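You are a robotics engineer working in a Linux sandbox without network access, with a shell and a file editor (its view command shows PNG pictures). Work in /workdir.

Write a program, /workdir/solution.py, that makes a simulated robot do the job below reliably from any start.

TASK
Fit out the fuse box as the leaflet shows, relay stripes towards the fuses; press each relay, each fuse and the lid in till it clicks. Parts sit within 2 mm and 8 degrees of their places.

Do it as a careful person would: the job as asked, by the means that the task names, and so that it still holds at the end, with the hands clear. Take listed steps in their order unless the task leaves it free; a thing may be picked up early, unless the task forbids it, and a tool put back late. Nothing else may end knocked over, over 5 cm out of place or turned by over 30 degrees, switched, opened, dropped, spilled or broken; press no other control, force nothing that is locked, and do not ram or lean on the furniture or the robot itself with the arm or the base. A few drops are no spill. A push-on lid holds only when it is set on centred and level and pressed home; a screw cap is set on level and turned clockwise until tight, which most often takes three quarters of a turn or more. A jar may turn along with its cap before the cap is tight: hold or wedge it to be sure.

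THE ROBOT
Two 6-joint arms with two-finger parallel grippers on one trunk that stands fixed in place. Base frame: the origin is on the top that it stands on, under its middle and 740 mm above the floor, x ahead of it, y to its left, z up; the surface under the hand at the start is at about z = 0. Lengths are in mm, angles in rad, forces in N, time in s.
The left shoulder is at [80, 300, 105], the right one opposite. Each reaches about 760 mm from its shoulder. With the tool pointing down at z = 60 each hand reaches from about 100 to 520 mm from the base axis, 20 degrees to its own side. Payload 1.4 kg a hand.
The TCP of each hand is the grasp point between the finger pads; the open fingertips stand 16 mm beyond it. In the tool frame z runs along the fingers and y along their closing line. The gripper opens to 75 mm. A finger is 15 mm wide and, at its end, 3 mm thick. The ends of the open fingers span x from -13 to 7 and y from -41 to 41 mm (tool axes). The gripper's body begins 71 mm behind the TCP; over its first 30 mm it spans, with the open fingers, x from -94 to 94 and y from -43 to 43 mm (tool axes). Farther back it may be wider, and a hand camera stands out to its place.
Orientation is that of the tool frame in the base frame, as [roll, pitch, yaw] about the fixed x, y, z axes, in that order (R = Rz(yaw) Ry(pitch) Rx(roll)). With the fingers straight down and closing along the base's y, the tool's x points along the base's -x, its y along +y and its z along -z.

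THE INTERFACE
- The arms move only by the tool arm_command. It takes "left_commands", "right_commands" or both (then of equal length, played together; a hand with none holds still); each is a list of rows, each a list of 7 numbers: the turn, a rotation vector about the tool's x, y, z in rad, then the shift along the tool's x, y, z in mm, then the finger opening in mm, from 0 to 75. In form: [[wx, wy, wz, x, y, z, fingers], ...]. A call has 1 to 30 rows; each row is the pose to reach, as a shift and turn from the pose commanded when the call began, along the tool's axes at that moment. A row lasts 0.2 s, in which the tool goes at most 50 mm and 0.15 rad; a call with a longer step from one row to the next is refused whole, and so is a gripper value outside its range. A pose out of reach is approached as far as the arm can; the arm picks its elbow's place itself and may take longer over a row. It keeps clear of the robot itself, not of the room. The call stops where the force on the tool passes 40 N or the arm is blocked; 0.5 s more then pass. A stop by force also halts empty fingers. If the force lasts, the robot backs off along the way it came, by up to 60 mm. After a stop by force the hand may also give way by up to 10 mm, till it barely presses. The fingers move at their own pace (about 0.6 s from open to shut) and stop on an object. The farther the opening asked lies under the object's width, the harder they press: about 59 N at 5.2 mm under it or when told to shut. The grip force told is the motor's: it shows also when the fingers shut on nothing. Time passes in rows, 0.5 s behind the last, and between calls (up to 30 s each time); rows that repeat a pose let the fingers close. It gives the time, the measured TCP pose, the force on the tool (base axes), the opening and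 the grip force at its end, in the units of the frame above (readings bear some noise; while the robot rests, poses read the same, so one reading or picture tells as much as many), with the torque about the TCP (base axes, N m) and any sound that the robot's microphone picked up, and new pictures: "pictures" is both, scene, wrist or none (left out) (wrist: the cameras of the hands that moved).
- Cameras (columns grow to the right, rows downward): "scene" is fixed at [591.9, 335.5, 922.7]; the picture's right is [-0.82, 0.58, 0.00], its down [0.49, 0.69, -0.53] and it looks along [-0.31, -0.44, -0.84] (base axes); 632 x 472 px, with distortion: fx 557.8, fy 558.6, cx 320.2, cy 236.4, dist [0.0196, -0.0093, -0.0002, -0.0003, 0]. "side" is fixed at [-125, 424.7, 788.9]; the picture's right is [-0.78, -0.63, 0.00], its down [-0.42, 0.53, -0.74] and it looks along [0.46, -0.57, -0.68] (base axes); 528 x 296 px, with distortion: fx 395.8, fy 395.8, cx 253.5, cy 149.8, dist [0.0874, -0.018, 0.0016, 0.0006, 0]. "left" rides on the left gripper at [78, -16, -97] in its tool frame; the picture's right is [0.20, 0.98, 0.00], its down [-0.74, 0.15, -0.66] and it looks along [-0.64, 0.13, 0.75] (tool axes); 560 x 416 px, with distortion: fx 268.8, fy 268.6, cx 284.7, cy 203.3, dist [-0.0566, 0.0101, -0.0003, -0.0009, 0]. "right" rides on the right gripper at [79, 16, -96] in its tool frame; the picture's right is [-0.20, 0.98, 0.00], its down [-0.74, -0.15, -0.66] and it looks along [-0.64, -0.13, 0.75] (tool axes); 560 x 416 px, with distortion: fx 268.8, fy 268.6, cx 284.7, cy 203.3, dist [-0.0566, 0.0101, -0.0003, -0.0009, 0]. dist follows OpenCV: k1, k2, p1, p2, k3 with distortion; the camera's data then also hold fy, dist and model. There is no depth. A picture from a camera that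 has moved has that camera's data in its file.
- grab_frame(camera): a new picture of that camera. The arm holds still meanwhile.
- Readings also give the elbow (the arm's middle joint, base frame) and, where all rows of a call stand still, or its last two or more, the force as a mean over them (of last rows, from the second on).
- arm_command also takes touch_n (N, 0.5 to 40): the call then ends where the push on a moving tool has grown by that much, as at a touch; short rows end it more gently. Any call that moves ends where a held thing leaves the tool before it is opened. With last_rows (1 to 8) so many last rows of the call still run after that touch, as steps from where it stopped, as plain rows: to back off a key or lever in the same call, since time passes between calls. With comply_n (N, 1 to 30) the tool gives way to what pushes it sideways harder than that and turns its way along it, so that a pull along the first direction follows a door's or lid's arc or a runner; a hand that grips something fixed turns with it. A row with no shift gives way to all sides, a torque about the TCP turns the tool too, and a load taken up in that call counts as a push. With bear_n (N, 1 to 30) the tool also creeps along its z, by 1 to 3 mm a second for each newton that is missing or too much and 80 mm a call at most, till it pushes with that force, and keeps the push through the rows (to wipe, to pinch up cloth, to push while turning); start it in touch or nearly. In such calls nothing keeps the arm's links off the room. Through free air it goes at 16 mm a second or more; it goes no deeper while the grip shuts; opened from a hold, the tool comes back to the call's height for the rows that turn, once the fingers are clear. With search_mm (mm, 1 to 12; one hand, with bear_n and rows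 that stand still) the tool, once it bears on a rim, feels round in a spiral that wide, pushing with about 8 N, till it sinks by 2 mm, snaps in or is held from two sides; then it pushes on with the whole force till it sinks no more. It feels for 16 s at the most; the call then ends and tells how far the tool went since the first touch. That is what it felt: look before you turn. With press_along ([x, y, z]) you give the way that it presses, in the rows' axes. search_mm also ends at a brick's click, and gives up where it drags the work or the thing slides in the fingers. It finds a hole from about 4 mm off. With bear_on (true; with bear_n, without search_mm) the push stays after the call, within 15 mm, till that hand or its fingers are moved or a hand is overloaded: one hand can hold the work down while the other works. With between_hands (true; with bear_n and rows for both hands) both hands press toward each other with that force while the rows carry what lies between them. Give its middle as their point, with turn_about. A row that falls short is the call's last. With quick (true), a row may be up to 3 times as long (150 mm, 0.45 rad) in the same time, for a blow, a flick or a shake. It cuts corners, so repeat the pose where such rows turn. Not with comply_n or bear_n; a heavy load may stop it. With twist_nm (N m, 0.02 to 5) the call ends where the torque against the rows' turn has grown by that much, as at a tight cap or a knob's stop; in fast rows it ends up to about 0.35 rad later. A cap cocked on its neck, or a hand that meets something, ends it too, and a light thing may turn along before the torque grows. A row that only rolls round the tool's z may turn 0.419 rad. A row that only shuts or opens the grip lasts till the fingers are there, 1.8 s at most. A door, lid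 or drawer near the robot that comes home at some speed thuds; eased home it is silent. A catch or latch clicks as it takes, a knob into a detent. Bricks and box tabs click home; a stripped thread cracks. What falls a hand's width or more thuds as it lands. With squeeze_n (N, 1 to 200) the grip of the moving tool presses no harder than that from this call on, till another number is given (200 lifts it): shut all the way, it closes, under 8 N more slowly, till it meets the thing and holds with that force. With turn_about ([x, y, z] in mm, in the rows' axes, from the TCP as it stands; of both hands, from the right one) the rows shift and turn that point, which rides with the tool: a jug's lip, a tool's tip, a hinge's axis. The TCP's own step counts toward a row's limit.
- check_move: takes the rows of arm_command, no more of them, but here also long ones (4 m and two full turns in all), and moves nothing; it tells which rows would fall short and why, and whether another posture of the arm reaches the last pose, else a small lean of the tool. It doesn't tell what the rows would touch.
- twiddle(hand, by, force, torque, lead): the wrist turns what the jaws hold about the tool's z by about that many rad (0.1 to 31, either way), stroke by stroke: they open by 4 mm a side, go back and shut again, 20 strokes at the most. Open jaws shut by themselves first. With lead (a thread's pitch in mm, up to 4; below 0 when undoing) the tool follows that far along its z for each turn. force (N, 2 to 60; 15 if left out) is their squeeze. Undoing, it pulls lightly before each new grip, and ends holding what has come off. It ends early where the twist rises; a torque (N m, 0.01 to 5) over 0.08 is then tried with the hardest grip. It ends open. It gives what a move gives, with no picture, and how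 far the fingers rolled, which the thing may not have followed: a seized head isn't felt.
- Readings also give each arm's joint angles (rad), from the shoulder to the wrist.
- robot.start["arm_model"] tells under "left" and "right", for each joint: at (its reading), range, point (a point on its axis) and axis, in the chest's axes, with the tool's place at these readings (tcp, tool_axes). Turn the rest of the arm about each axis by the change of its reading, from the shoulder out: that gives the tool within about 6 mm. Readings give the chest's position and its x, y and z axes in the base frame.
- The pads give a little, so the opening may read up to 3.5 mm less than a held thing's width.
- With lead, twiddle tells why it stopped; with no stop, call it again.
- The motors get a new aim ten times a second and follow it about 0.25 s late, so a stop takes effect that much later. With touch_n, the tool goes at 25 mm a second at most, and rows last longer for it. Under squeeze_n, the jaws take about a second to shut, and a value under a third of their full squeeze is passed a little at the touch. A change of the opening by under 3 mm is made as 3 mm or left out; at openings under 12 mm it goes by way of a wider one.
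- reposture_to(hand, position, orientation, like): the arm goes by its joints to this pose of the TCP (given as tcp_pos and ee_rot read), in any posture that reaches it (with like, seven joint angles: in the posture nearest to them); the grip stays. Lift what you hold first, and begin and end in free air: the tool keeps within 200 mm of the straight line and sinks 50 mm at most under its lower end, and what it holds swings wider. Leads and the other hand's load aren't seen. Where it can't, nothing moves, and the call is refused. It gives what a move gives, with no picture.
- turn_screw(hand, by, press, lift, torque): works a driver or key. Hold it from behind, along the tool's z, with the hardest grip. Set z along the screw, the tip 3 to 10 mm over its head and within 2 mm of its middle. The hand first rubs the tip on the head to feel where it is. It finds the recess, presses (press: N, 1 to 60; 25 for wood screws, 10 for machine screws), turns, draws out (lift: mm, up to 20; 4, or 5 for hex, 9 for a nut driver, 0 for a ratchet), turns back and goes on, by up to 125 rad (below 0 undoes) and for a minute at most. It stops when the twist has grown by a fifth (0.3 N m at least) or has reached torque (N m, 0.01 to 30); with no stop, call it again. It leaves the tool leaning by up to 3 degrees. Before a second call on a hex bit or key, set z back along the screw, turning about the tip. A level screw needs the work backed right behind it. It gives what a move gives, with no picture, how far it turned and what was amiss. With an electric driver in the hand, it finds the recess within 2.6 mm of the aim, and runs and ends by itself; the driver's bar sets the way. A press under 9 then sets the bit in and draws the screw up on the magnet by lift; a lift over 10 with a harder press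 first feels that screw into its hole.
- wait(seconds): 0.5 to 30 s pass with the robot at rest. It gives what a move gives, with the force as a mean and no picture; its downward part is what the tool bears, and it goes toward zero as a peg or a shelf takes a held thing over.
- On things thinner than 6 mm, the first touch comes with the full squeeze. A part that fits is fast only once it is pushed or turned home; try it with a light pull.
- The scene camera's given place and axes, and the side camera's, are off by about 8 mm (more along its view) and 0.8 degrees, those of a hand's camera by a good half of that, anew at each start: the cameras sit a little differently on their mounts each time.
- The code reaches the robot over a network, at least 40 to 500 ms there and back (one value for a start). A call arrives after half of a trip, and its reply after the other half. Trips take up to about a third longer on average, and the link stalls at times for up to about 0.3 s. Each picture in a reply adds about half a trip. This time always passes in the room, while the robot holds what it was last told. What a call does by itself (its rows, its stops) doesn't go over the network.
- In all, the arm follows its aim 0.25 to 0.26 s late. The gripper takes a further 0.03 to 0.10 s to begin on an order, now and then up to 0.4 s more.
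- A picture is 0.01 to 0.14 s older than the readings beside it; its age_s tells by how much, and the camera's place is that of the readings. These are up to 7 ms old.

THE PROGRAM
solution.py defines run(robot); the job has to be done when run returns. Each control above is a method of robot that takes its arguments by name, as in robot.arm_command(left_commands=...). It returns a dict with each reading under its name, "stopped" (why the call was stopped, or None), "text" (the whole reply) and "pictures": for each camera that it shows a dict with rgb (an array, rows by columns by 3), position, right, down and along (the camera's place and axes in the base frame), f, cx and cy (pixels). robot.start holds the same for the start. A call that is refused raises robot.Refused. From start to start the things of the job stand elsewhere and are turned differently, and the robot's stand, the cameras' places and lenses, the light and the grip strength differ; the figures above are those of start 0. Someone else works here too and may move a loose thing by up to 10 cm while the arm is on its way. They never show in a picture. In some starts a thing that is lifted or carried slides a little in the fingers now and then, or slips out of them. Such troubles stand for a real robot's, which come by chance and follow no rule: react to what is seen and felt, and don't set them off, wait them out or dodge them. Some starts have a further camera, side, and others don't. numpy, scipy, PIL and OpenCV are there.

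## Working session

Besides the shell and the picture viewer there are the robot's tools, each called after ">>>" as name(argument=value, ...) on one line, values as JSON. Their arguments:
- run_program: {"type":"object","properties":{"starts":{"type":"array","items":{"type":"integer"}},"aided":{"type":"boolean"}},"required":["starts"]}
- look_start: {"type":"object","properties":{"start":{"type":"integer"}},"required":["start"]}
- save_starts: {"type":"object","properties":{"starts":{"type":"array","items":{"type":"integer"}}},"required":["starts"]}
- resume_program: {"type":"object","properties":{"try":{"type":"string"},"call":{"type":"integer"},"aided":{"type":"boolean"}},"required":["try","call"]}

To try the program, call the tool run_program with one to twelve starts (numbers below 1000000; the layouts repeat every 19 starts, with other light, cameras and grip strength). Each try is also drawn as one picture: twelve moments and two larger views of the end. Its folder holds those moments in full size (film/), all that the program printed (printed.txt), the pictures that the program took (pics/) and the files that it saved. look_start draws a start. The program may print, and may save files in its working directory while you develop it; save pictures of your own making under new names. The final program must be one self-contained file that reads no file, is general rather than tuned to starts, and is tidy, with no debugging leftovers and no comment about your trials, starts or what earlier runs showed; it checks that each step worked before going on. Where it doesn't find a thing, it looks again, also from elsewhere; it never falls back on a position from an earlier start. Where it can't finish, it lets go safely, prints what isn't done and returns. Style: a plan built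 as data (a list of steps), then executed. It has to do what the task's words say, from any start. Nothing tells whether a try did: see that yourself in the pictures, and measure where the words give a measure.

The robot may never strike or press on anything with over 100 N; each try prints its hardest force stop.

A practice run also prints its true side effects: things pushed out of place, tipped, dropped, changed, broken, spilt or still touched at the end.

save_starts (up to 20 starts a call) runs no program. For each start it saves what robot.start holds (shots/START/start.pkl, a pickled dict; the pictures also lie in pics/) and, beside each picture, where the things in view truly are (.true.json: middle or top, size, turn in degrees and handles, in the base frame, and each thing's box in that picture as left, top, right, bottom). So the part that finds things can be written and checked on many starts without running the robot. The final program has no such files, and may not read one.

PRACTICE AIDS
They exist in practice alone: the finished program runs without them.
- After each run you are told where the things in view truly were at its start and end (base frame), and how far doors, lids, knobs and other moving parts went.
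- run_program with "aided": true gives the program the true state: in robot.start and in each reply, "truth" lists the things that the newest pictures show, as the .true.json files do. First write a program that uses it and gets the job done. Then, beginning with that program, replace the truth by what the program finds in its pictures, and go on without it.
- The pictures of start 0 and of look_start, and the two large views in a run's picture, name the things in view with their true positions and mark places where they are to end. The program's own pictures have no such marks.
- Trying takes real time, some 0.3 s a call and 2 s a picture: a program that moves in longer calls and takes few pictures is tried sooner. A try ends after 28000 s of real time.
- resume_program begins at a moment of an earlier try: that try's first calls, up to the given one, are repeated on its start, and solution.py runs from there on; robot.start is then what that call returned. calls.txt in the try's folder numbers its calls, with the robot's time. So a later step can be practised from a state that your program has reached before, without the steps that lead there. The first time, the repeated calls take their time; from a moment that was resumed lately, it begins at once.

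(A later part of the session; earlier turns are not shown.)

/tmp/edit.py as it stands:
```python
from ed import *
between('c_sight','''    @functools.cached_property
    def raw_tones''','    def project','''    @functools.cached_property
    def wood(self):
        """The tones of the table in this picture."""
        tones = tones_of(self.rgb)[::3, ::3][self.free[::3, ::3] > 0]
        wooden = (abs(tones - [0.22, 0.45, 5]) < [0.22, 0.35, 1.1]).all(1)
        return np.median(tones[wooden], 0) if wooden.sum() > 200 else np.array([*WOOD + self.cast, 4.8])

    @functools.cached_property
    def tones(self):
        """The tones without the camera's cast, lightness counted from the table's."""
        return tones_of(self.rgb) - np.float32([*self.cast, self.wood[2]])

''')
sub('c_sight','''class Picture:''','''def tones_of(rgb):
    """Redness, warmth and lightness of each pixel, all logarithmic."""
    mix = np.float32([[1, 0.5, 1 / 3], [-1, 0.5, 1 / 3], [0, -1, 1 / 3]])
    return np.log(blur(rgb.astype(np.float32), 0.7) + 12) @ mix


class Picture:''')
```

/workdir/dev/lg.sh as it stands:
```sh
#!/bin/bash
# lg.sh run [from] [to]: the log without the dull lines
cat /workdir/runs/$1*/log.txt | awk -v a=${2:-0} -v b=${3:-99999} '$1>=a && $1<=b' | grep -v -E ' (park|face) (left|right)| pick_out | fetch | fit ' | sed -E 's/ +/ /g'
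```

```bash
cd /workdir; dev/lg.sh 033_start32 | grep -v -E 'no place|snap| at \[.*deg|peck|felt|held|view_box|-> True|-> <' | awk '/STEP 4 /,/STEP 5 /' | cut -c1-150; dev/lg.sh 033_start32 | grep -v -E 'no place|snap| at \[.*deg|peck|felt|held|view_box|-> True|-> <' | awk '/STEP 8 /,/STEP 10 /' | cut -c1-175
```

```text
 270 541.2 === STEP 4 relay 4, teal
 270 541.2 inspect <teal [292.2 330. 14. ] z[ 0.9 -0.4 -0. ] fit0.86>
 277 550.7 pick <teal [292.2 329.6 14. ] z[ 0.9 -0.4 0. ] fit0.60> <grip left w28 o42 ready1 s6.0>
 280 555.9 follow moved [ 0.3 0. 0. 0. -0.7 2.7] <teal [295. 329.1 14. ] z[ 0.9 -0.4 0. ] fit0.60> true teal relay [288. 331. 14.]
 282 564.0 shut left <teal [295. 329.1 14. ] z[ 0.9 -0.4 0. ] fit0.60> [112.9 -26. 112.9 283.3 334.8 14. ] 28.00
 285 566.9 hand_over [ 0. 0. 0. 93. 30. 0.]
 285 566.9 offer [ 0. 0. 0. 93. 30. 0.]
 293 580.0 offered moved [ 0. 0. 0. -0.6 -1.8 -2.7] share 0.61 [-0.03, -0.16, -0.12, 0.03]
 296 588.1 TROUBLE the relay's stripe can't be made out
 296 588.1 recover
 296 588.1 lay_down left
 300 595.1 inspect <teal [198.1 25. 14. ] z[-0.5 -0.9 0. ] fit1.00>
 303 603.5 pick <teal [196.4 28. 14. ] z[-0.5 -0.8 0. ] fit0.76> <grip left w28 o42 ready1 s6.0>
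 305 608.6 follow moved [ 0.9 -0. 0. -0. -0.4 2.8] <teal [195.3 25.2 14. ] z[-0.5 -0.9 0. ] fit0.76> true teal relay [199. 32. 14.]
 307 616.6 shut left <teal [195.3 25.2 14. ] z[-0.5 -0.9 0. ] fit0.76> [ 45.7 -81.3 45.7 202.1 36.4 14. ] 28.00
 310 620.5 hand_over [ 0. 0. 0. 93. 30. 0.]
 310 620.5 offer [ 0. 0. 0. 93. 30. 0.]
 316 630.6 offered moved [-0. 0. -0. -1.2 -2.2 -3.4] share 0.72 [-0.04, -0.16, -0.17, 0.04]
 319 637.8 TROUBLE the relay's stripe can't be made out
 319 637.8 recover
 319 637.8 lay_down left
 323 645.8 inspect <teal [197. 25.3 14. ] z[ 0.5 -0.9 0. ] fit1.00>
 331 662.9 pick <teal [195.7 26.8 14. ] z[ 0.5 -0.9 -0. ] fit0.84> <grip left w28 o42 ready1 s6.0>
 334 668.9 follow moved [ 1.8 0. 0. 0. -0.7 0.3] <teal [196.7 27.1 14. ] z[ 0.5 -0.9 -0. ] fit0.84> true teal relay [193. 32. 14.]
 336 677.0 shut left <teal [196.7 27.1 14. ] z[ 0.5 -0.9 -0. ] fit0.84> [ 90.8 -52.3 90.8 190.2 38.3 14. ] 28.00
 339 679.9 hand_over [ 0. 0. 0. 93. 30. 0.]
 339 679.9 offer [ 0. 0. 0. 93. 30. 0.]
 345 690.7 offered moved [-0. -0. -0. -1.6 0.2 -0.1] share 0.75 [-0.34, -0.35, 0.3, -0.3]
 355 707.4 offered moved [ 0. 0. -0. 0.7 -0.1 0.1] share 0.84 [0.55, -0.58, -0.62, -0.55]
 355 707.4 -> ([-119.3 119.3 15.7 -0. -3.6 28.5] [ 30. 49.5 -41.6 197.7 10. 71.1])
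 356 711.8 shut right <teal [-8.1 -0.1 12. ] z[-0.9 0. 0.4] fit1.00> [ 30. 49.5 -41.6 197.7 10. 71.1] 28.00
 362 721.1 insert right [ 0. 0. 0. 93. 30. 0.]
 362 721.1 hover right [ 0. 0. 0. 93. 30. 0.]
 366 729.3 -> [ 0.1 -0.1 -89.7 372.9 -168.6 61.3]
 376 752.2 let_go right [ 0. 0. 0. 93. 30. 0.]
 378 754.9 === STEP 5 fuse 1, red
 530 1046.6 === STEP 8 fuse 4, blue
 530 1046.6 inspect <blue [195.1 99.2 4.3] z[ 0.6 -0.8 -0. ] fit0.53>
 539 1069.2 inspect <blue [192.9 185.9 4.3] z[ 0.6 -0.8 0. ] fit0.77>
 546 1082.6 pick <blue [193.5 186.9 4.3] z[ 0.6 -0.8 0. ] fit0.97> <grip right w29 o43 ready0 s6.3>
 549 1088.5 follow moved [-0. 0. 0. 0. -0. -0.] <blue [193.5 186.9 4.3] z[ 0.6 -0.8 0. ] fit0.97> true blue fuse [190. 192. 4.]
 549 1088.5 TROUBLE the blue fuse is no longer where it was
 549 1088.5 recover
 549 1088.5 inspect <blue [193.5 186.9 4.3] z[ 0.6 -0.8 0. ] fit0.97>
 557 1103.4 pick <blue [193.4 186.6 4.3] z[ 0.6 -0.8 -0. ] fit0.70> <grip right w29 o43 ready0 s6.3>
 560 1109.3 follow moved [ 0.1 0. -0. -0. -0.8 -9. ] <blue [188.7 194.4 4.3] z[ 0.6 -0.8 -0. ] fit0.70> true blue fuse [190. 192. 4.]
 562 1117.1 shut right <blue [188.7 194.4 4.3] z[ 0.6 -0.8 -0. ] fit0.70> [ 95.4 -47.8 95.4 182.1 203.2 4.3] 29.00
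 565 1120.6 lay_down right
 569 1128.2 inspect <blue [197.9 -61.6 4.3] z[ 0. -1. 0.] fit1.00>
 575 1139.6 pick <blue [196. -70.3 4.3] z[ 0. -1. 0.] fit0.79> <grip left w29 o43 ready1 s6.3>
 577 1143.8 follow moved [-0.1 -0. 0. 0. -0.3 0.8] <blue [196.3 -71.1 4.3] z[ 0. -1. 0.] fit0.79> true blue fuse [197. -63. 4.]
 579 1151.7 shut left <blue [196.3 -71.1 4.3] z[ 0. -1. 0.] fit0.79> [ 69.3 -69.3 69.3 196.3 -60.1 4.3] 29.00
 582 1154.6 hand_over [ 0. 0. 0. -15.5 -27. 0. ]
 582 1154.6 offer [ 0. 0. 0. -15.5 -27. 0. ]
 590 1164.8 offered moved [ 0. -0. -0. 0.5 -0.7 -0.9] share 0.66 
 590 1164.8 -> ([-119.3 119.3 15.7 -0. -3.6 24.5] [ 35.1 48.1 -47.3 196.1 -19. 61.6])
 591 1169.3 shut right <blue [-3.6 0.1 16.3] z[-0.9 0. 0.4] fit1.00> [ 35.1 48.1 -47.3 196.1 -19. 61.6] 8.60
 597 1177.2 insert right [ 0. 0. 0. -15.5 -27. 0. ]
 597 1177.2 hover right [ 0. 0. 0. -15.5 -27. 0. ]
 601 1185.0 -> [ 0.1 -0. -89.5 313.8 -58.9 61.9]
 611 1207.9 let_go right [ 0. 0. 0. -15.5 -27. 0. ]
 613 1210.6 === STEP 9 fuse 5, yellow
 613 1210.6 inspect <yellow [151.7 287.3 4.3] z[1. 0.3 0. ] fit0.80>
 620 1219.7 !! check no clear posture reaches the last pose from here; it does with the tool turned by [0.122, 0.227, -0.017] rad about the base axes)
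 621 1219.7 !! check ; no clear posture reaches the last pose from here; it does with the tool turned by [0.122, 0.227, 0.017] rad about the base axes)
 622 1219.7 !! check ad; no clear posture reaches the last pose from here; it does with the tool turned by [0.122, 0.227, 0.0] rad about the base axes)
 626 1225.3 !! check ; no clear posture reaches the last pose from here; it does with the tool turned by [0.297, 0.349, 0.244] rad about the base axes)
 627 1225.3 !! check ad; no clear posture reaches the last pose from here; it does with the tool turned by [0.14, 0.175, 0.14] rad about the base axes)
 630 1228.1 !! check ; no clear posture reaches the last pose from here; it does with the tool turned by [0.122, 0.227, 0.035] rad about the base axes)
 631 1228.1 !! check no clear posture reaches the last pose from here; it does with the tool turned by [-0.052, 0.227, 0.122] rad about the base axes)
 632 1228.1 !! check ; no clear posture reaches the last pose from here; it does with the tool turned by [-0.07, 0.244, 0.087] rad about the base axes)
 634 1233.3 nudge <yellow [152.9 287.2 4.3] z[1. 0.3 0. ] fit0.76> <grip right w0 o0 ready0 s5.4>[0.5 0.9 0. ]
 637 1239.3 follow moved [ 1.1 -0. -0. 0. 0.1 -3.4] <yellow [149.6 286.3 4.3] z[0.9 0.3 0. ] fit0.76> true yellow fuse [146. 286. 4.]
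 643 1253.6 inspect <yellow [167.1 316.6 4.3] z[0.9 0.3 0. ] fit0.76>
 656 1282.7 look_again
 656 1282.7 look_around left ()
 680 1325.4 look_around right list9
 709 1383.2 find_box right
 711 1386.4 take_stock list20
 711 1386.4 inspect <yellow [151.9 290.4 4.3] z[1. 0.3 0. ] fit0.43>
 719 1408.4 nudge <yellow [153.5 289.5 4.3] z[1. 0.3 0. ] fit0.72> <grip right w0 o0 ready0 s5.4>[0.5 0.9 0. ]
 722 1414.4 follow moved [ 0. -0. -0. 0. 0. 0.] <yellow [153.5 289.5 4.3] z[1. 0.3 0. ] fit0.72> true yellow fuse [147. 288. 4.]
 722 1414.4 TROUBLE the yellow fuse is no longer where it was
 722 1414.4 recover
 722 1414.4 inspect <yellow [153.5 289.5 4.3] z[1. 0.3 0. ] fit0.72>
 730 1431.5 nudge <yellow [152.2 289.1 4.3] z[ 1. 0.3 -0. ] fit0.72> <grip right w0 o0 ready0 s5.4>[0.5 0.9 0. ]
 733 1437.5 follow moved [-0.6 0. 0. -0. 0.6 -0.5] <yellow [152. 288.3 4.3] z[1. 0.3 0. ] fit0.72> true yellow fuse [147. 288. 4.]
 738 1450.8 inspect <yellow [169.5 318.6 4.3] z[1. 0.3 0. ] fit0.72>
 744 1460.8 !! check , 21 (row 19: the arm would meet the robot's body; short by 14.0 mm and 0.0 rad; another posture of the arm reaches the last pose)
 745 1460.8 !! check 7, 18 (row 15: the arm would meet the robot's body; short by 5.0 mm and 0.0 rad; another posture of the arm reaches the last pose)
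 746 1460.8 !! check d; no clear posture reaches the last pose from here; it does with the tool turned by [-0.087, 0.244, 0.0] rad about the base axes)
 749 1464.6 !! check no clear posture reaches the last pose from here; it does with the tool turned by [-0.087, 0.244, -0.017] rad about the base axes)
 750 1464.6 !! check no clear posture reaches the last pose from here; it does with the tool turned by [-0.087, 0.244, 0.035] rad about the base axes)
 753 1467.5 !! check no clear posture reaches the last pose from here; it does with the tool turned by [-0.227, 0.122, 0.017] rad about the base axes)
 754 1467.5 !! check no clear posture reaches the last pose from here; it does with the tool turned by [-0.227, 0.122, 0.017] rad about the base axes)
 755 1467.5 !! check ; no clear posture reaches the last pose from here; it does with the tool turned by [-0.07, 0.244, 0.052] rad about the base axes)
 756 1467.5 !! check ; no clear posture reaches the last pose from here; it does with the tool turned by [-0.07, 0.244, 0.052] rad about the base axes)
 757 1467.5 !! check no clear posture reaches the last pose from here; it does with the tool turned by [-0.087, 0.244, -0.052] rad about the base axes)
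 759 1472.5 nudge <yellow [172.7 299.6 4.3] z[ 0.9 0.3 -0. ] fit1.00> <grip left w0 o0 ready0 s5.6>[ 0.7 -0.7 0. ]
 762 1476.8 follow moved [ 0.3 -0. -0. 0. -2.3 -0.7] <yellow [171.2 301.6 4.3] z[ 0.9 0.3 -0. ] fit1.00> true yellow fuse [166. 297. 4.]
 767 1489.9 inspect <yellow [196. 276.9 4.3] z[ 0.9 0.3 -0. ] fit1.00>
 772 1494.2 pick <yellow [195.8 280.1 4.3] z[ 0.9 0.4 -0. ] fit0.72> <grip left w34 o48 ready0 s3.9>
 776 1505.3 follow moved [ 0.1 0. -0. -0. 1.6 -0.3] <yellow [196.1 278.6 4.3] z[0.9 0.4 0. ] fit0.72> true yellow fuse [189. 276. 4.]
 778 1509.1 follow moved [-0.5 0. -0. -0. 0.3 0.3] <yellow [196.5 278.3 4.3] z[0.9 0.4 0. ] fit0.72> true yellow fuse [189. 276. 4.]
 780 1516.7 shut left <yellow [196.5 278.3 4.3] z[0.9 0.4 0. ] fit0.72> [-115.6 -21.8 -115.6 186.3 274.3 4.3] 34.00
 783 1520.2 lay_down left
 788 1528.9 inspect <yellow [198.5 -62.8 4.3] z[ 0.9 -0.5 0. ] fit1.00>
 795 1540.9 pick <yellow [195.7 -60.1 4.3] z[ 0.9 -0.5 -0. ] fit0.97> <grip right w29 o43 ready0 s7.0>
 798 1547.1 follow moved [ 1.3 0. 0. -0. -1.6 -0.2] <yellow [196.4 -58.3 4.3] z[ 0.9 -0.5 -0. ] fit0.97> true yellow fuse [191. -57. 4.]
 800 1555.0 shut right <yellow [196.4 -58.3 4.3] z[ 0.9 -0.5 -0. ] fit0.97> [110.5 -29.5 110.5 186.9 -52.9 4.3] 29.00
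 803 1558.4 lay_down right
 808 1564.8 inspect <yellow [198. -61.6 4.3] z[ 0.9 -0.5 0. ] fit1.00>
 817 1581.8 pick <yellow [197.2 -61.6 4.3] z[ 0.9 -0.5 -0. ] fit0.94> <grip right w29 o43 ready0 s7.0>
 820 1588.0 follow moved [ 0. 0. 0. -0. -0.9 -1.1] <yellow [196.7 -60.3 4.3] z[ 0.9 -0.5 -0. ] fit0.94> true yellow fuse [191. -58. 4.]
 822 1595.9 shut right <yellow [196.7 -60.3 4.3] z[ 0.9 -0.5 -0. ] fit0.94> [109.9 -30.2 109.9 187.2 -54.7 4.3] 29.00
 825 1599.3 lay_down right
 830 1606.0 inspect <yellow [197.9 -61.6 4.3] z[ 0.9 -0.5 0. ] fit1.00>
 839 1623.0 pick <yellow [196.5 -64.6 4.3] z[ 0.9 -0.5 0. ] fit0.84> <grip right w29 o43 ready0 s7.0>
 842 1629.2 follow moved [ 1.9 -0. 0. 0. -2. -1.8] <yellow [196.1 -61.7 4.3] z[ 0.9 -0.5 0. ] fit0.84> true yellow fuse [191. -60. 4.]
 844 1637.0 shut right <yellow [196.1 -61.7 4.3] z[ 0.9 -0.5 0. ] fit0.84> [111.1 -28.5 111.1 186.5 -56.4 4.3] 29.00
 847 1640.0 lay_down right
 852 1646.4 inspect <yellow [198.2 -61.3 4.3] z[ 0.9 -0.5 0. ] fit1.00>
 861 1663.7 pick <yellow [197.1 -61.8 4.3] z[ 0.9 -0.5 0. ] fit1.00> <grip right w29 o43 ready0 s7.0>
 864 1669.9 follow moved [ 0.3 -0. 0. 0. -0.5 -4.5] <yellow [193.5 -59.1 4.3] z[ 0.9 -0.5 0. ] fit1.00> true yellow fuse [191. -59. 4.]
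 866 1677.7 shut right <yellow [193.5 -59.1 4.3] z[ 0.9 -0.5 0. ] fit1.00> [110.3 -29.8 110.3 184. -53.5 4.3] 29.00
 869 1681.2 lay_down right
 874 1689.2 TROUBLE the yellow fuse doesn't come to lie handily
 874 1689.2 recover
 874 1689.2 inspect <yellow [197.8 -61.2 4.3] z[ 0. -1. 0.] fit1.00>
 880 1701.5 pick <yellow [197.4 -65.7 4.3] z[-0. -1. 0.] fit1.00> <grip left w29 o43 ready1 s6.3>
 882 1706.6 follow moved [ 0.1 -0. 0. 0. 0.3 1.8] <yellow [197.1 -67.5 4.3] z[-0. -1. -0.] fit1.00> true yellow fuse [197. -59. 4.]
 884 1714.5 shut left <yellow [197.1 -67.5 4.3] z[-0. -1. -0.] fit1.00> [ 69. -69.5 69. 197.2 -56.5 4.3] 29.00
 887 1717.4 hand_over [ 0. 0. 0. 15.5 -27. 0. ]
 887 1717.4 offer [ 0. 0. 0. 15.5 -27. 0. ]
 894 1726.9 offered moved [ 0. 0. 0. 0.5 -1.7 -2.4] share 0.57 
 894 1726.9 -> ([-119.3 119.3 15.7 -0. -3.6 24.5] [ 43.2 42.3 -73.4 204.9 10.8 76.4])
 895 1731.5 shut right <yellow [-3. 0.1 15.9] z[-0.9 0. 0.4] fit1.00> [ 43.2 42.3 -73.4 204.9 10.8 76.4] 8.60
 901 1739.3 insert right [ 0. 0. 0. 15.5 -27. 0. ]
 901 1739.3 hover right [ 0. 0. 0. 15.5 -27. 0. ]
 905 1747.1 -> [ 0.2 0.1 -89.6 314.8 -90.9 61.9]
 915 1769.9 let_go right [ 0. 0. 0. 15.5 -27. 0. ]
 917 1772.5 === STEP 10 fuse 6, orange
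```

```bash
cd /workdir; ls; ls src dev; wc src/*.py; cat dev/build.sh dev/e.sh dev/lg.sh; cat solution.py
```

```text
dev
dump.py
mont.py
pics
runs
shots
solution.py
src
start0
states
t.py
t2.py
t2b.py
t3.py
t4.py
v
dev:
__pycache__
boxv.py
build.sh
cam.py
collect.py
crop.py
dat.py
drv.py
e.sh
ed.py
exp.py
fake.py
fing.py
fit_fingers.py
ins.sh
kin.py
lay.py
lg.sh
lib.py
marks.py
ov.py
pecks.py
plot.py
selfc.py
sh.py
sheet.py
sol_wrap.py
t_cover.py
t_fr.py
t_fr2.py
t_grips.py
t_gw.py
t_held.py
t_held2.py
t_k.py
t_loc.py
t_meet.py
t_parts.py
t_reach.py
t_self.py
t_tones.py
tape.py
truth.py
wrap.py

src:
a_geo.py
b_facts.py
c_sight.py
c_thing.py
d_arm.py
e_room.py
f_rig.py
g_scene.py
h_plan.py
i_bench.py
j_job.py
   145    720   4707 src/a_geo.py
    31    296   1728 src/b_facts.py
   277   1788  13167 src/c_sight.py
   216   1628  11896 src/c_thing.py
   143    931   6968 src/d_arm.py
   161   1129   7807 src/e_room.py
   212   1206  10518 src/f_rig.py
   188   1311  10176 src/g_scene.py
   180   1456  10884 src/h_plan.py
   274   1633  13754 src/i_bench.py
   425   2248  19425 src/j_job.py
  2252  14346 111030 total
#!/bin/bash
cd /workdir; cat src/[a-z]_*.py > dev/lib.py; python3 -m pyflakes dev/lib.py 2>/dev/null; python3 -c "import sys; sys.path.insert(0,'dev'); import lib"
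#!/bin/bash
# runs an edit script from stdin, then builds
cd /workdir/dev; (echo "from ed import *"; cat) > /tmp/edit.py; PYTHONPATH=. python3 /tmp/edit.py && ./build.sh
#!/bin/bash
# lg.sh run [from] [to]: the log without the dull lines
cat /workdir/runs/$1*/log.txt | awk -v a=${2:-0} -v b=${3:-99999} '$1>=a && $1<=b' | grep -v -E ' (park|face) (left|right)| pick_out | fetch | fit ' | sed -E 's/ +/ /g'
import sys
sys.path.insert(0,'/workdir/dev')
import wrap
def run(robot): wrap.main(robot,tries=4)
```

```bash
cd /workdir; cat src/j_job.py
```

```text
# ---------------------------------------------------------------- the work

PRESSES = (9, 15, 20, 24, 28, 32)  # N, one after the other till the thing clicks
HOVER = 48.0  # from where the hand works to where it comes and goes
BESIDE = np.array([2.2, 2.2])  # where a thing is sure to miss its socket
PECKS = 10  # at a socket
TRIES = 6  # for each step


def between_pads(thing, T, width):
    """The frame T of a thing on the tool, as the closing pads square and centre it."""
    axis = abs(T[1, :3]).argmax()
    lean = np.cross(T[:3, axis] * np.sign(T[1, axis]), [0, 1, 0])
    middle = spot(T, SHAPES[thing.kind].middle)
    T = shift(*middle) @ frame([*lean, 0, 0, 0]) @ shift(*-middle) @ T
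    return shift(y=-spot(T, [0, 0, (BODY[thing.kind][2] - width / 2) * (axis == 2)])[1]) @ T


class Search:
    """Where a socket lies from where it is seen, as odds that each miss changes."""

    def __init__(self, kind):
        self.places = np.stack(np.meshgrid(*[np.arange(-3.5, 3.51, 0.1)] * 2), -1)
        squares = (self.places ** 2).sum(-1)
        self.odds = np.exp(-squares / 0.5) + 0.04 * np.exp(-squares / 3.5)
        self.play = np.array(PLAYS[kind])
        self.strays = [np.zeros(2)] * 2  # of the hand, from its aims

    def catches(self, at):
        """For each place of the socket, how likely the thing goes in when it comes down at a point."""
        return ramp(abs(self.places - at) - self.play, 0.3, -0.3).prod(-1)

    def missed(self, aim, at):
        self.odds *= 1 - 0.9 * self.catches(at)
        self.strays.append(at - aim)

    def best(self):
        """The aim that promises most."""
        chances = cv2.filter2D(self.odds, -1, blur(self.catches(0), 2), borderType=cv2.BORDER_CONSTANT)
        return self.places.reshape(-1, 2)[chances.argmax()] - np.clip(np.mean(self.strays[-5:], 0), -1.5, 1.5)


class Job(Bench):
    """The steps of the plan and the moves that they are made of."""

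    lid_rest = None  # the frame from which the lid was taken

    def holds(self, arm):
        """Whether the fingers are shut on something."""
        return arm.jaws == 0 and arm.opening > 4

    def shut(self, arm, thing, T, width):
        """Shuts the fingers on a thing whose frame in the room is T."""
        self.grip(arm, 0)
        tall = BODY[thing.kind][2]
        if width == tall + PINS[thing.kind] and arm.opening < tall + 2:  # a finger has passed over the pins
            width = tall
        if not -3.5 < arm.opening - width < 2:
            missed = arm.opening
            self.grip(arm, min(width + 12, OPEN))
            raise Trouble(f"the fingers shut to {missed:.0f} mm on the {thing.colour} {thing.kind}")
        arm.load = Thing(thing.colour, between_pads(thing, inv(arm.tool) @ T, width))

    def check_load(self, arm, picture=None):
        """Makes sure that the hand still holds its thing, and sees where it sits between the fingers."""
        if not self.holds(arm):
            raise Trouble(f"the {arm.load.colour} {arm.load.kind} has left the fingers")
        picture = picture or self.picture(arm)
        T, share = locate_held(picture, arm.load, arm.tool)
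        if share > 0.35:
            arm.load.T = T
            if not arm.load.striped:
                arm.load.read_stripe(picture, arm.tool @ T)
        return share

    def follow(self, arm, thing):
        """Looks again at a thing that the hand hovers over, if enough of it can be seen from there."""
        picture, shape = self.picture(arm).screen(self.stands() + self.loose((thing, self.lid)), -1.5), SHAPES[thing.kind]
        shown, shares = picture.sees(shape.points + 0.5 * shape.signs * [1, 0, 1], thing.T), shape.outline(picture, thing.T)[2]
        if shares @ shown < 0.4 * shares.sum():
            return
        x, y, yaw = grid(*[np.arange(-7.5, 7.6, 1.25)] * 2, rad(np.arange(-6, 7, 3)))
        frames = planar(thing.middle[0] + x, thing.middle[1] + y, yaw) @ shift(*-thing.middle[:2]) @ thing.T
        scores = outline_scores(picture, thing.kind, thing.colour, frames, shown) - 0.008 * np.hypot(x, y)
        T, share = fit_resting(picture, thing.kind, thing.colour, frames[scores.argmax()])
        if share < 0.3:
            raise Trouble(f"the {thing.colour} {thing.kind} is no longer where it was")
        thing.T = T

    def reach_for(self, thing, grip):
        """Brings the fingers down to a resting thing."""
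        arm = grip.arm
        self.park(self.other(arm))
        self.grip(arm, grip.opening)
        self.travel(arm, arm.over(thing.T @ grip.frame, HOVER))
        self.follow(arm, thing)
        tips = lowest(thing.T @ grip.frame, finger_pair(grip.opening))
        top = thing.middle[2] + (abs(thing.T[2, :3]) * SHAPES[thing.kind].half).sum()
        over = shift(z=max(top + 6, 26) - tips)
        self.ease(arm, over @ thing.T @ grip.frame)
        if grip.score < 4:
            self.follow(arm, thing)
            self.ease(arm, over @ thing.T @ grip.frame)
        goal = thing.T @ grip.frame
        stop = self.ease(arm, shift(z=-0.5) @ goal, 7)
        if stop or arm.tool[2, 3] > goal[2, 3] + 4.5:
            raise Trouble(f"the fingers met something above the {thing.colour} {thing.kind}")

    def nudge(self, part, grip):
        """Pushes a lying part out into the open with the shut fingers."""
        arm = grip.arm
        self.reach_for(part, grip)
        start = part.T @ grip.frame
        if not self.line(arm, shift(*(NUDGE + STANDOFF) * grip.way) @ start, 6):
            self.line(arm, shift(*NUDGE * grip.way) @ start, 6)
            part.T = shift(*NUDGE * grip.way) @ part.T
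        self.rise(arm, 50)

    def pick(self, thing, grip):
        """Takes a resting thing and lifts it."""
        arm = grip.arm
        self.reach_for(thing, grip)
        self.shut(arm, thing, thing.T, grip.width)
        self.parts = [part for part in self.parts if part is not thing]
        self.lid = None if thing is self.lid else self.lid
        self.rise(arm, 55)
        self.check_load(arm)

    def lay_down(self, arm):
        """Lays the part that the hand holds on a free place of the table, or the lid where it was."""
        self.park(self.other(arm))
        thing = arm.load
        bed = self.lid_rest @ inv(thing.T) if thing.kind == "lid" else choose_bed(self, arm)
        self.travel(arm, arm.over(bed, HOVER), then=bed)
        self.line(arm, bed, 9)
        T = arm.tool @ thing.T
        self.grip(arm, min(arm.opening + 16, OPEN))
        arm.load = None
        if thing.kind == "lid":
            self.lid = Thing(thing.colour, self.lid_rest)
        else:
            ground = planar(*spot(T, SHAPES[thing.kind].middle)[:2], math.atan2(-T[1, 2], -T[0, 2]))
            self.parts.append(Thing(thing.colour, ground @ rests(thing.kind)["flat"]))
        self.rise(arm, 50)

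    def fetch(self, colour):
        """Gets a part into the left hand, held so that the right hand can take it by its head."""
        for moves in range(7):
            part = self.pick_out(colour)
            grips = choose_grips(self, part, self.arms)
            least = min(2, grips[0].score - 2) if grips else 0
            grip = self.first_possible(part, [grip for grip in grips if grip.ready and grip.score > least] + grips)
            if grip is None or grip.score < 1.5 and moves < 2:
                grip = self.first_possible(part, choose_nudges(self, part)) or grip
            if grip is None:
                part, grip = self.in_the_way(part)
            if grip.way is not None:
                self.nudge(part, grip)
                continue
            self.pick(part, grip)
            if grip.ready and part.colour == colour:
                return
            self.lay_down(grip.arm)
        raise Trouble(f"the {colour} {KINDS[colour]} doesn't come to lie handily")

    def first_possible(self, part, grips):
        """The first of the grips on a part to which the robot finds a way, or None."""
        failures = 0
        for grip in grips:
            arm, goal = grip.arm, part.T @ grip.frame
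            if barred_room(arm, arm.joints(shift(z=[0, HOVER]) @ goal)).min() > 0 and failures < 15:
                try:
                    self.park(self.other(arm))
                    self.grip(arm, grip.opening)
                    self.way_to(arm, arm.over(goal, HOVER), then=goal)
                    return grip
                except Trouble:
                    failures += 1
        return None

    def in_the_way(self, part):
        """A neighbour that keeps the fingers from a part, and a grip on it."""
        for other in sorted(self.parts, key=lambda each: np.linalg.norm(each.middle - part.middle))[1:3]:
            if np.linalg.norm(other.middle - part.middle) < 70:
                other = self.inspect(other)
                grip = self.first_possible(other, choose_grips(self, other, self.arms)) if other else None
                if grip is not None:
                    return other, grip
        raise Trouble(f"the fingers can't get at the {part.colour} {part.kind}")

    def offer(self, socket):
        """Brings the hands together; gives the right one's grip and the part's frame as that hand sees it."""
        left, right = self.arms
        part = left.load
        for tries in range(5):
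            closing = int(abs(part.T[1, 0]) > 0.7)
            grip = head_grip(right, part.kind, self.box @ socket, closing)
            self.grip(right, BODY[part.kind][closing] + 15)
            holds = [part.T] + [part.T @ turn(2, math.pi)] * (part.kind == "fuse")
            meetings = [(*choose_meeting(self, (inv(T), grip)), T) for T in holds]
            meeting, ease, part.T = max(meetings, key=lambda each: min(each[1], 0.3) - each[0][2, 3] / 1500)
            if ease < 0.15 - 0.03 * tries:
                self.routes += 1
                continue
            self.travel(left, meeting @ inv(part.T))
            self.check_load(left)
            if gap(left.tool @ part.T, meeting)[1] > rad(45):
                continue
            self.travel(right, left.tool @ part.T @ grip @ shift(z=-55))
            self.line(right, left.tool @ part.T @ grip @ shift(z=-32))
            picture = self.picture(right)
            T, share = locate_offered(picture, part, left.tool @ part.T)
            if share < 0.4:
                T = left.tool @ part.T
            turned = part.kind == "relay" and part.read_stripe(picture, T)[0, 0] < 0.5
            if part.striped and not turned:
                return grip, T
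            self.line(right, right.tool @ shift(z=-25))
            self.park(right)
            if not part.striped:
                raise Trouble("the relay's stripe can't be made out")
        raise Trouble("no place for the hands to meet")

    def hand_over(self, socket):
        """Passes the part from the left hand to the right one."""
        left, right = self.arms
        part, width = left.load, left.opening
        grip, T = self.offer(socket)
        stop = self.ease(right, T @ grip, 8)
        miss = right.tool[:3, 3] - (T @ grip)[:3, 3]
        if not stop and 2.5 < np.linalg.norm(miss) < 8:
            stop = self.ease(right, shift(*-0.7 * miss) @ T @ grip, 8)
        if stop or gap(right.tool, T @ grip)[0] > 4 or not self.holds(left):
            raise Trouble("the right hand didn't get round the part")
        self.shut(right, part, T, BODY[part.kind][abs(grip[:3, 1]).argmax()])
        left.load, right.load.striped = None, True
        self.grip(left, width + 14)
        self.line(left, left.tool @ shift(z=-50))
        self.park(left)
        self.check_load(right)

    def sight(self, arm, socket):
        """The frame at which the held thing would touch its socket, as the hand's camera sees it now, or None."""
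        picture = self.picture(arm)
        self.check_load(arm, picture)
        if arm.load.kind == "lid":  # it dims the print, and needs no fine aim
            return self.box @ socket @ shift(z=STROKE["lid"])
        usable = self.usable(picture, self.box)
        box, count, _ = track_print(picture, self.box, usable, (5, 3, 1.5), np.r_[rad([0.4] * 3), [2] * 3])
        return box @ socket @ shift(z=STROKE[arm.load.kind]) if count > max(30, 0.45 * usable.sum()) else None

    def hover(self, arm, socket):
        """Brings the thing close over its socket; gives what sight does."""
        for _ in range(3):
            self.travel(arm, arm.over(self.box @ socket @ inv(arm.load.T), STROKE[arm.load.kind] + HOVER))
            mouth = self.sight(arm, socket)
            if mouth is not None:
                self.ease(arm, mouth @ shift(z=8 + DROOP[arm.load.kind]) @ inv(arm.load.T))
                mouth = self.sight(arm, socket)
            if mouth is not None:
                return mouth
            self.rise(arm, 45)
            self.find_box(arm)
        raise Trouble("the socket can't be made out")

    def peck(self, arm, mouth, at):
        """Sets the thing down lightly at a point of the socket's mouth, the first joint's play taken up to one side."""
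        def rows(heights):
            return arm.joints(mouth @ shift(*at, np.add(heights, DROOP[arm.load.kind])) @ inv(arm.load.T))

        aside = rows([2, 3.5, 3.5])
        aside[1:, 0] -= 6 * PLAY
        if self.send(arm, aside) or self.send(arm, rows(np.r_[3, 3, np.linspace(2.5, 0.2, 14)]), 14, rows([-1, -2.5, -4, -5])):
            raise Trouble("the hand met something at the socket")

    def height(self, arm, mouth):
        return (inv(mouth) @ arm.tool @ arm.load.T)[2, 3]

    def feel(self, arm, socket):
        """As sight, while the thing stands on the box: that tells how far from the camera it is."""
        mouth = self.sight(arm, socket)
        if mouth is None:
            raise Trouble("the box is no longer where it was")
        ray = spot(arm.tool @ arm.load.T, SHAPES[arm.load.kind].middle) - (arm.tool @ arm.mount)[:3, 3]
        ray = mouth[:3, 2] if arm.load.kind == "lid" else ray
        return shift(*ray * self.height(arm, mouth) / (ray @ mouth[:3, 2])) @ mouth

    def first_touch(self, arm, socket, mouth):
        """Sets a part down beside its socket; gives what feel does."""
        for _ in range(3):
            self.peck(arm, mouth, BESIDE)
            stands, mouth = self.height(arm, mouth) > -2.5, self.feel(arm, socket)
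            if stands:
                break
        return mouth

    def insert(self, arm, socket):
        """Finds the socket with the thing that the hand holds, and presses the thing in till it clicks."""
        thing, self.clicked = arm.load, False
        for _ in range(2):
            search, mouth = Search(thing.kind), self.hover(arm, socket)
            if thing.kind != "lid":
                mouth = self.first_touch(arm, socket, mouth)
            for _ in range(PECKS):
                aim = search.best()
                self.peck(arm, mouth, aim)
                if self.press(arm, mouth):
                    break
                mouth = self.feel(arm, socket)
                search.missed(aim, (inv(mouth) @ arm.tool @ thing.T)[:2, 3])
            for _ in range(2):
                if not self.clicked and self.height(arm, mouth) < -5:  # it is jammed, and a fresh grip frees it
                    self.grip(arm, arm.opening + 8)
                    self.grip(arm, 0)
                    self.press(arm, mouth)
            if self.clicked:
                return
            self.rise(arm, 45)
        raise Trouble(f"the {thing.colour} {thing.kind} doesn't go in")

    def bear(self, arm, mouth, force):
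        """Keeps the thing upright where it is, and bears down on it with a force."""
        thing = arm.load
        T = mouth @ shift(*(inv(mouth) @ arm.tool @ thing.T)[:3, 3]) @ inv(thing.T)
        start, goal = self.aimed(arm), arm.pressing(T, spot(thing.T, [0, 0, -5]), force)
        way = np.linspace(start, np.clip(goal, JOINT_LOW, JOINT_HIGH), 4 + int(abs(goal - start).max() / 0.1))[1:]
        return self.send(arm, np.vstack([way, np.tile(way[-1], (4, 1))]), 7)

    def press(self, arm, mouth):
        """Presses ever harder till the thing clicks, if it sinks in at all, and lets up; tells whether it sank in."""
        for force in PRESSES:
            stop = self.bear(arm, mouth, force)
            sunk = self.clicked or self.height(arm, mouth) < -1.3 - 0.08 * force
            if stop or self.clicked or not sunk or not self.holds(arm):
                break
        self.bear(arm, mouth, 2)
        if self.clicked:
            self.bear(arm, mouth, 0)
        return sunk

    def let_go(self, arm, socket):
        """Leaves the hand's thing in its socket."""
        self.seated.append(Thing(arm.load.colour, socket))
        self.grip(arm, arm.opening + 10)
        arm.load = None
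        self.rise(arm, 45)

    def fit(self, colour, number):
        """Puts a relay or a fuse into the socket with this number."""
        socket = SOCKETS[KINDS[colour]][number - 1]
        if any(part.T is socket for part in self.seated):
            return
        self.fetch(colour)
        self.hand_over(socket)
        self.insert(self.right, socket)
        self.let_go(self.right, socket)

    def close(self):
        """Presses the lid onto the box."""
        arm = self.right
        if any(part.kind == "lid" for part in self.seated):
            return
        self.park(self.left)
        self.grip(arm, OPEN)
        self.find_box(arm)
        self.inspect_lid()
        self.lid_rest = self.lid.T
        grip, socket = lid_grip(self, self.lid)
        self.pick(self.lid, grip)
        self.insert(arm, socket)
        self.let_go(arm, socket)

    def withdraw(self):
        """Takes the hands out of the way, empty."""
        self.recover()
        for arm in self.arms:
            self.park(arm)

    def recover(self):
        """After trouble: gets the hands free and empty."""
        for arm in self.arms:
            if not self.holds(arm):
                arm.load = None
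        for arm in (self.right, self.left):
            if self.room_at(arm)(arm.q) < 15:
                near = self.room_at(arm, alone=True)(arm.q) > 15
                if near:
                    self.line(arm, arm.tool @ shift(z=-45))
                else:
                    self.rise(arm, 45)
        for arm in self.arms:
            if arm.load is not None:
                self.lay_down(arm)


PLAN = ([("find the things", Job.survey, ())]
        + [(f"relay {k}, {colour}", Job.fit, (colour, k)) for k, colour in enumerate(RELAYS, 1)]
        + [(f"fuse {k}, {colour}", Job.fit, (colour, k)) for k, colour in enumerate(FUSES, 1)]
        + [("lid", Job.close, ()), ("hands clear", Job.withdraw, ())])


def attempt(job, name, step, arguments):
    """Does a step, trying again after trouble; tells whether it got done."""
    for tries in range(TRIES):
        job.upset = tries > 0
        try:
            if job.upset:
                job.recover()
            step(job, *arguments)
            return True
        except Trouble as trouble:
            print(f"{name}: {trouble}")
    return False


def run(robot):
    job = Job(robot)
    for done, (name, step, arguments) in enumerate(PLAN):
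        if not attempt(job, name, step, arguments):
            attempt(job, "letting go", Job.withdraw, ())
            print("Not done:", "; ".join(name for name, _, _ in PLAN[done:-1]))
            return
    print("All relays, all fuses and the lid have clicked home.")
```

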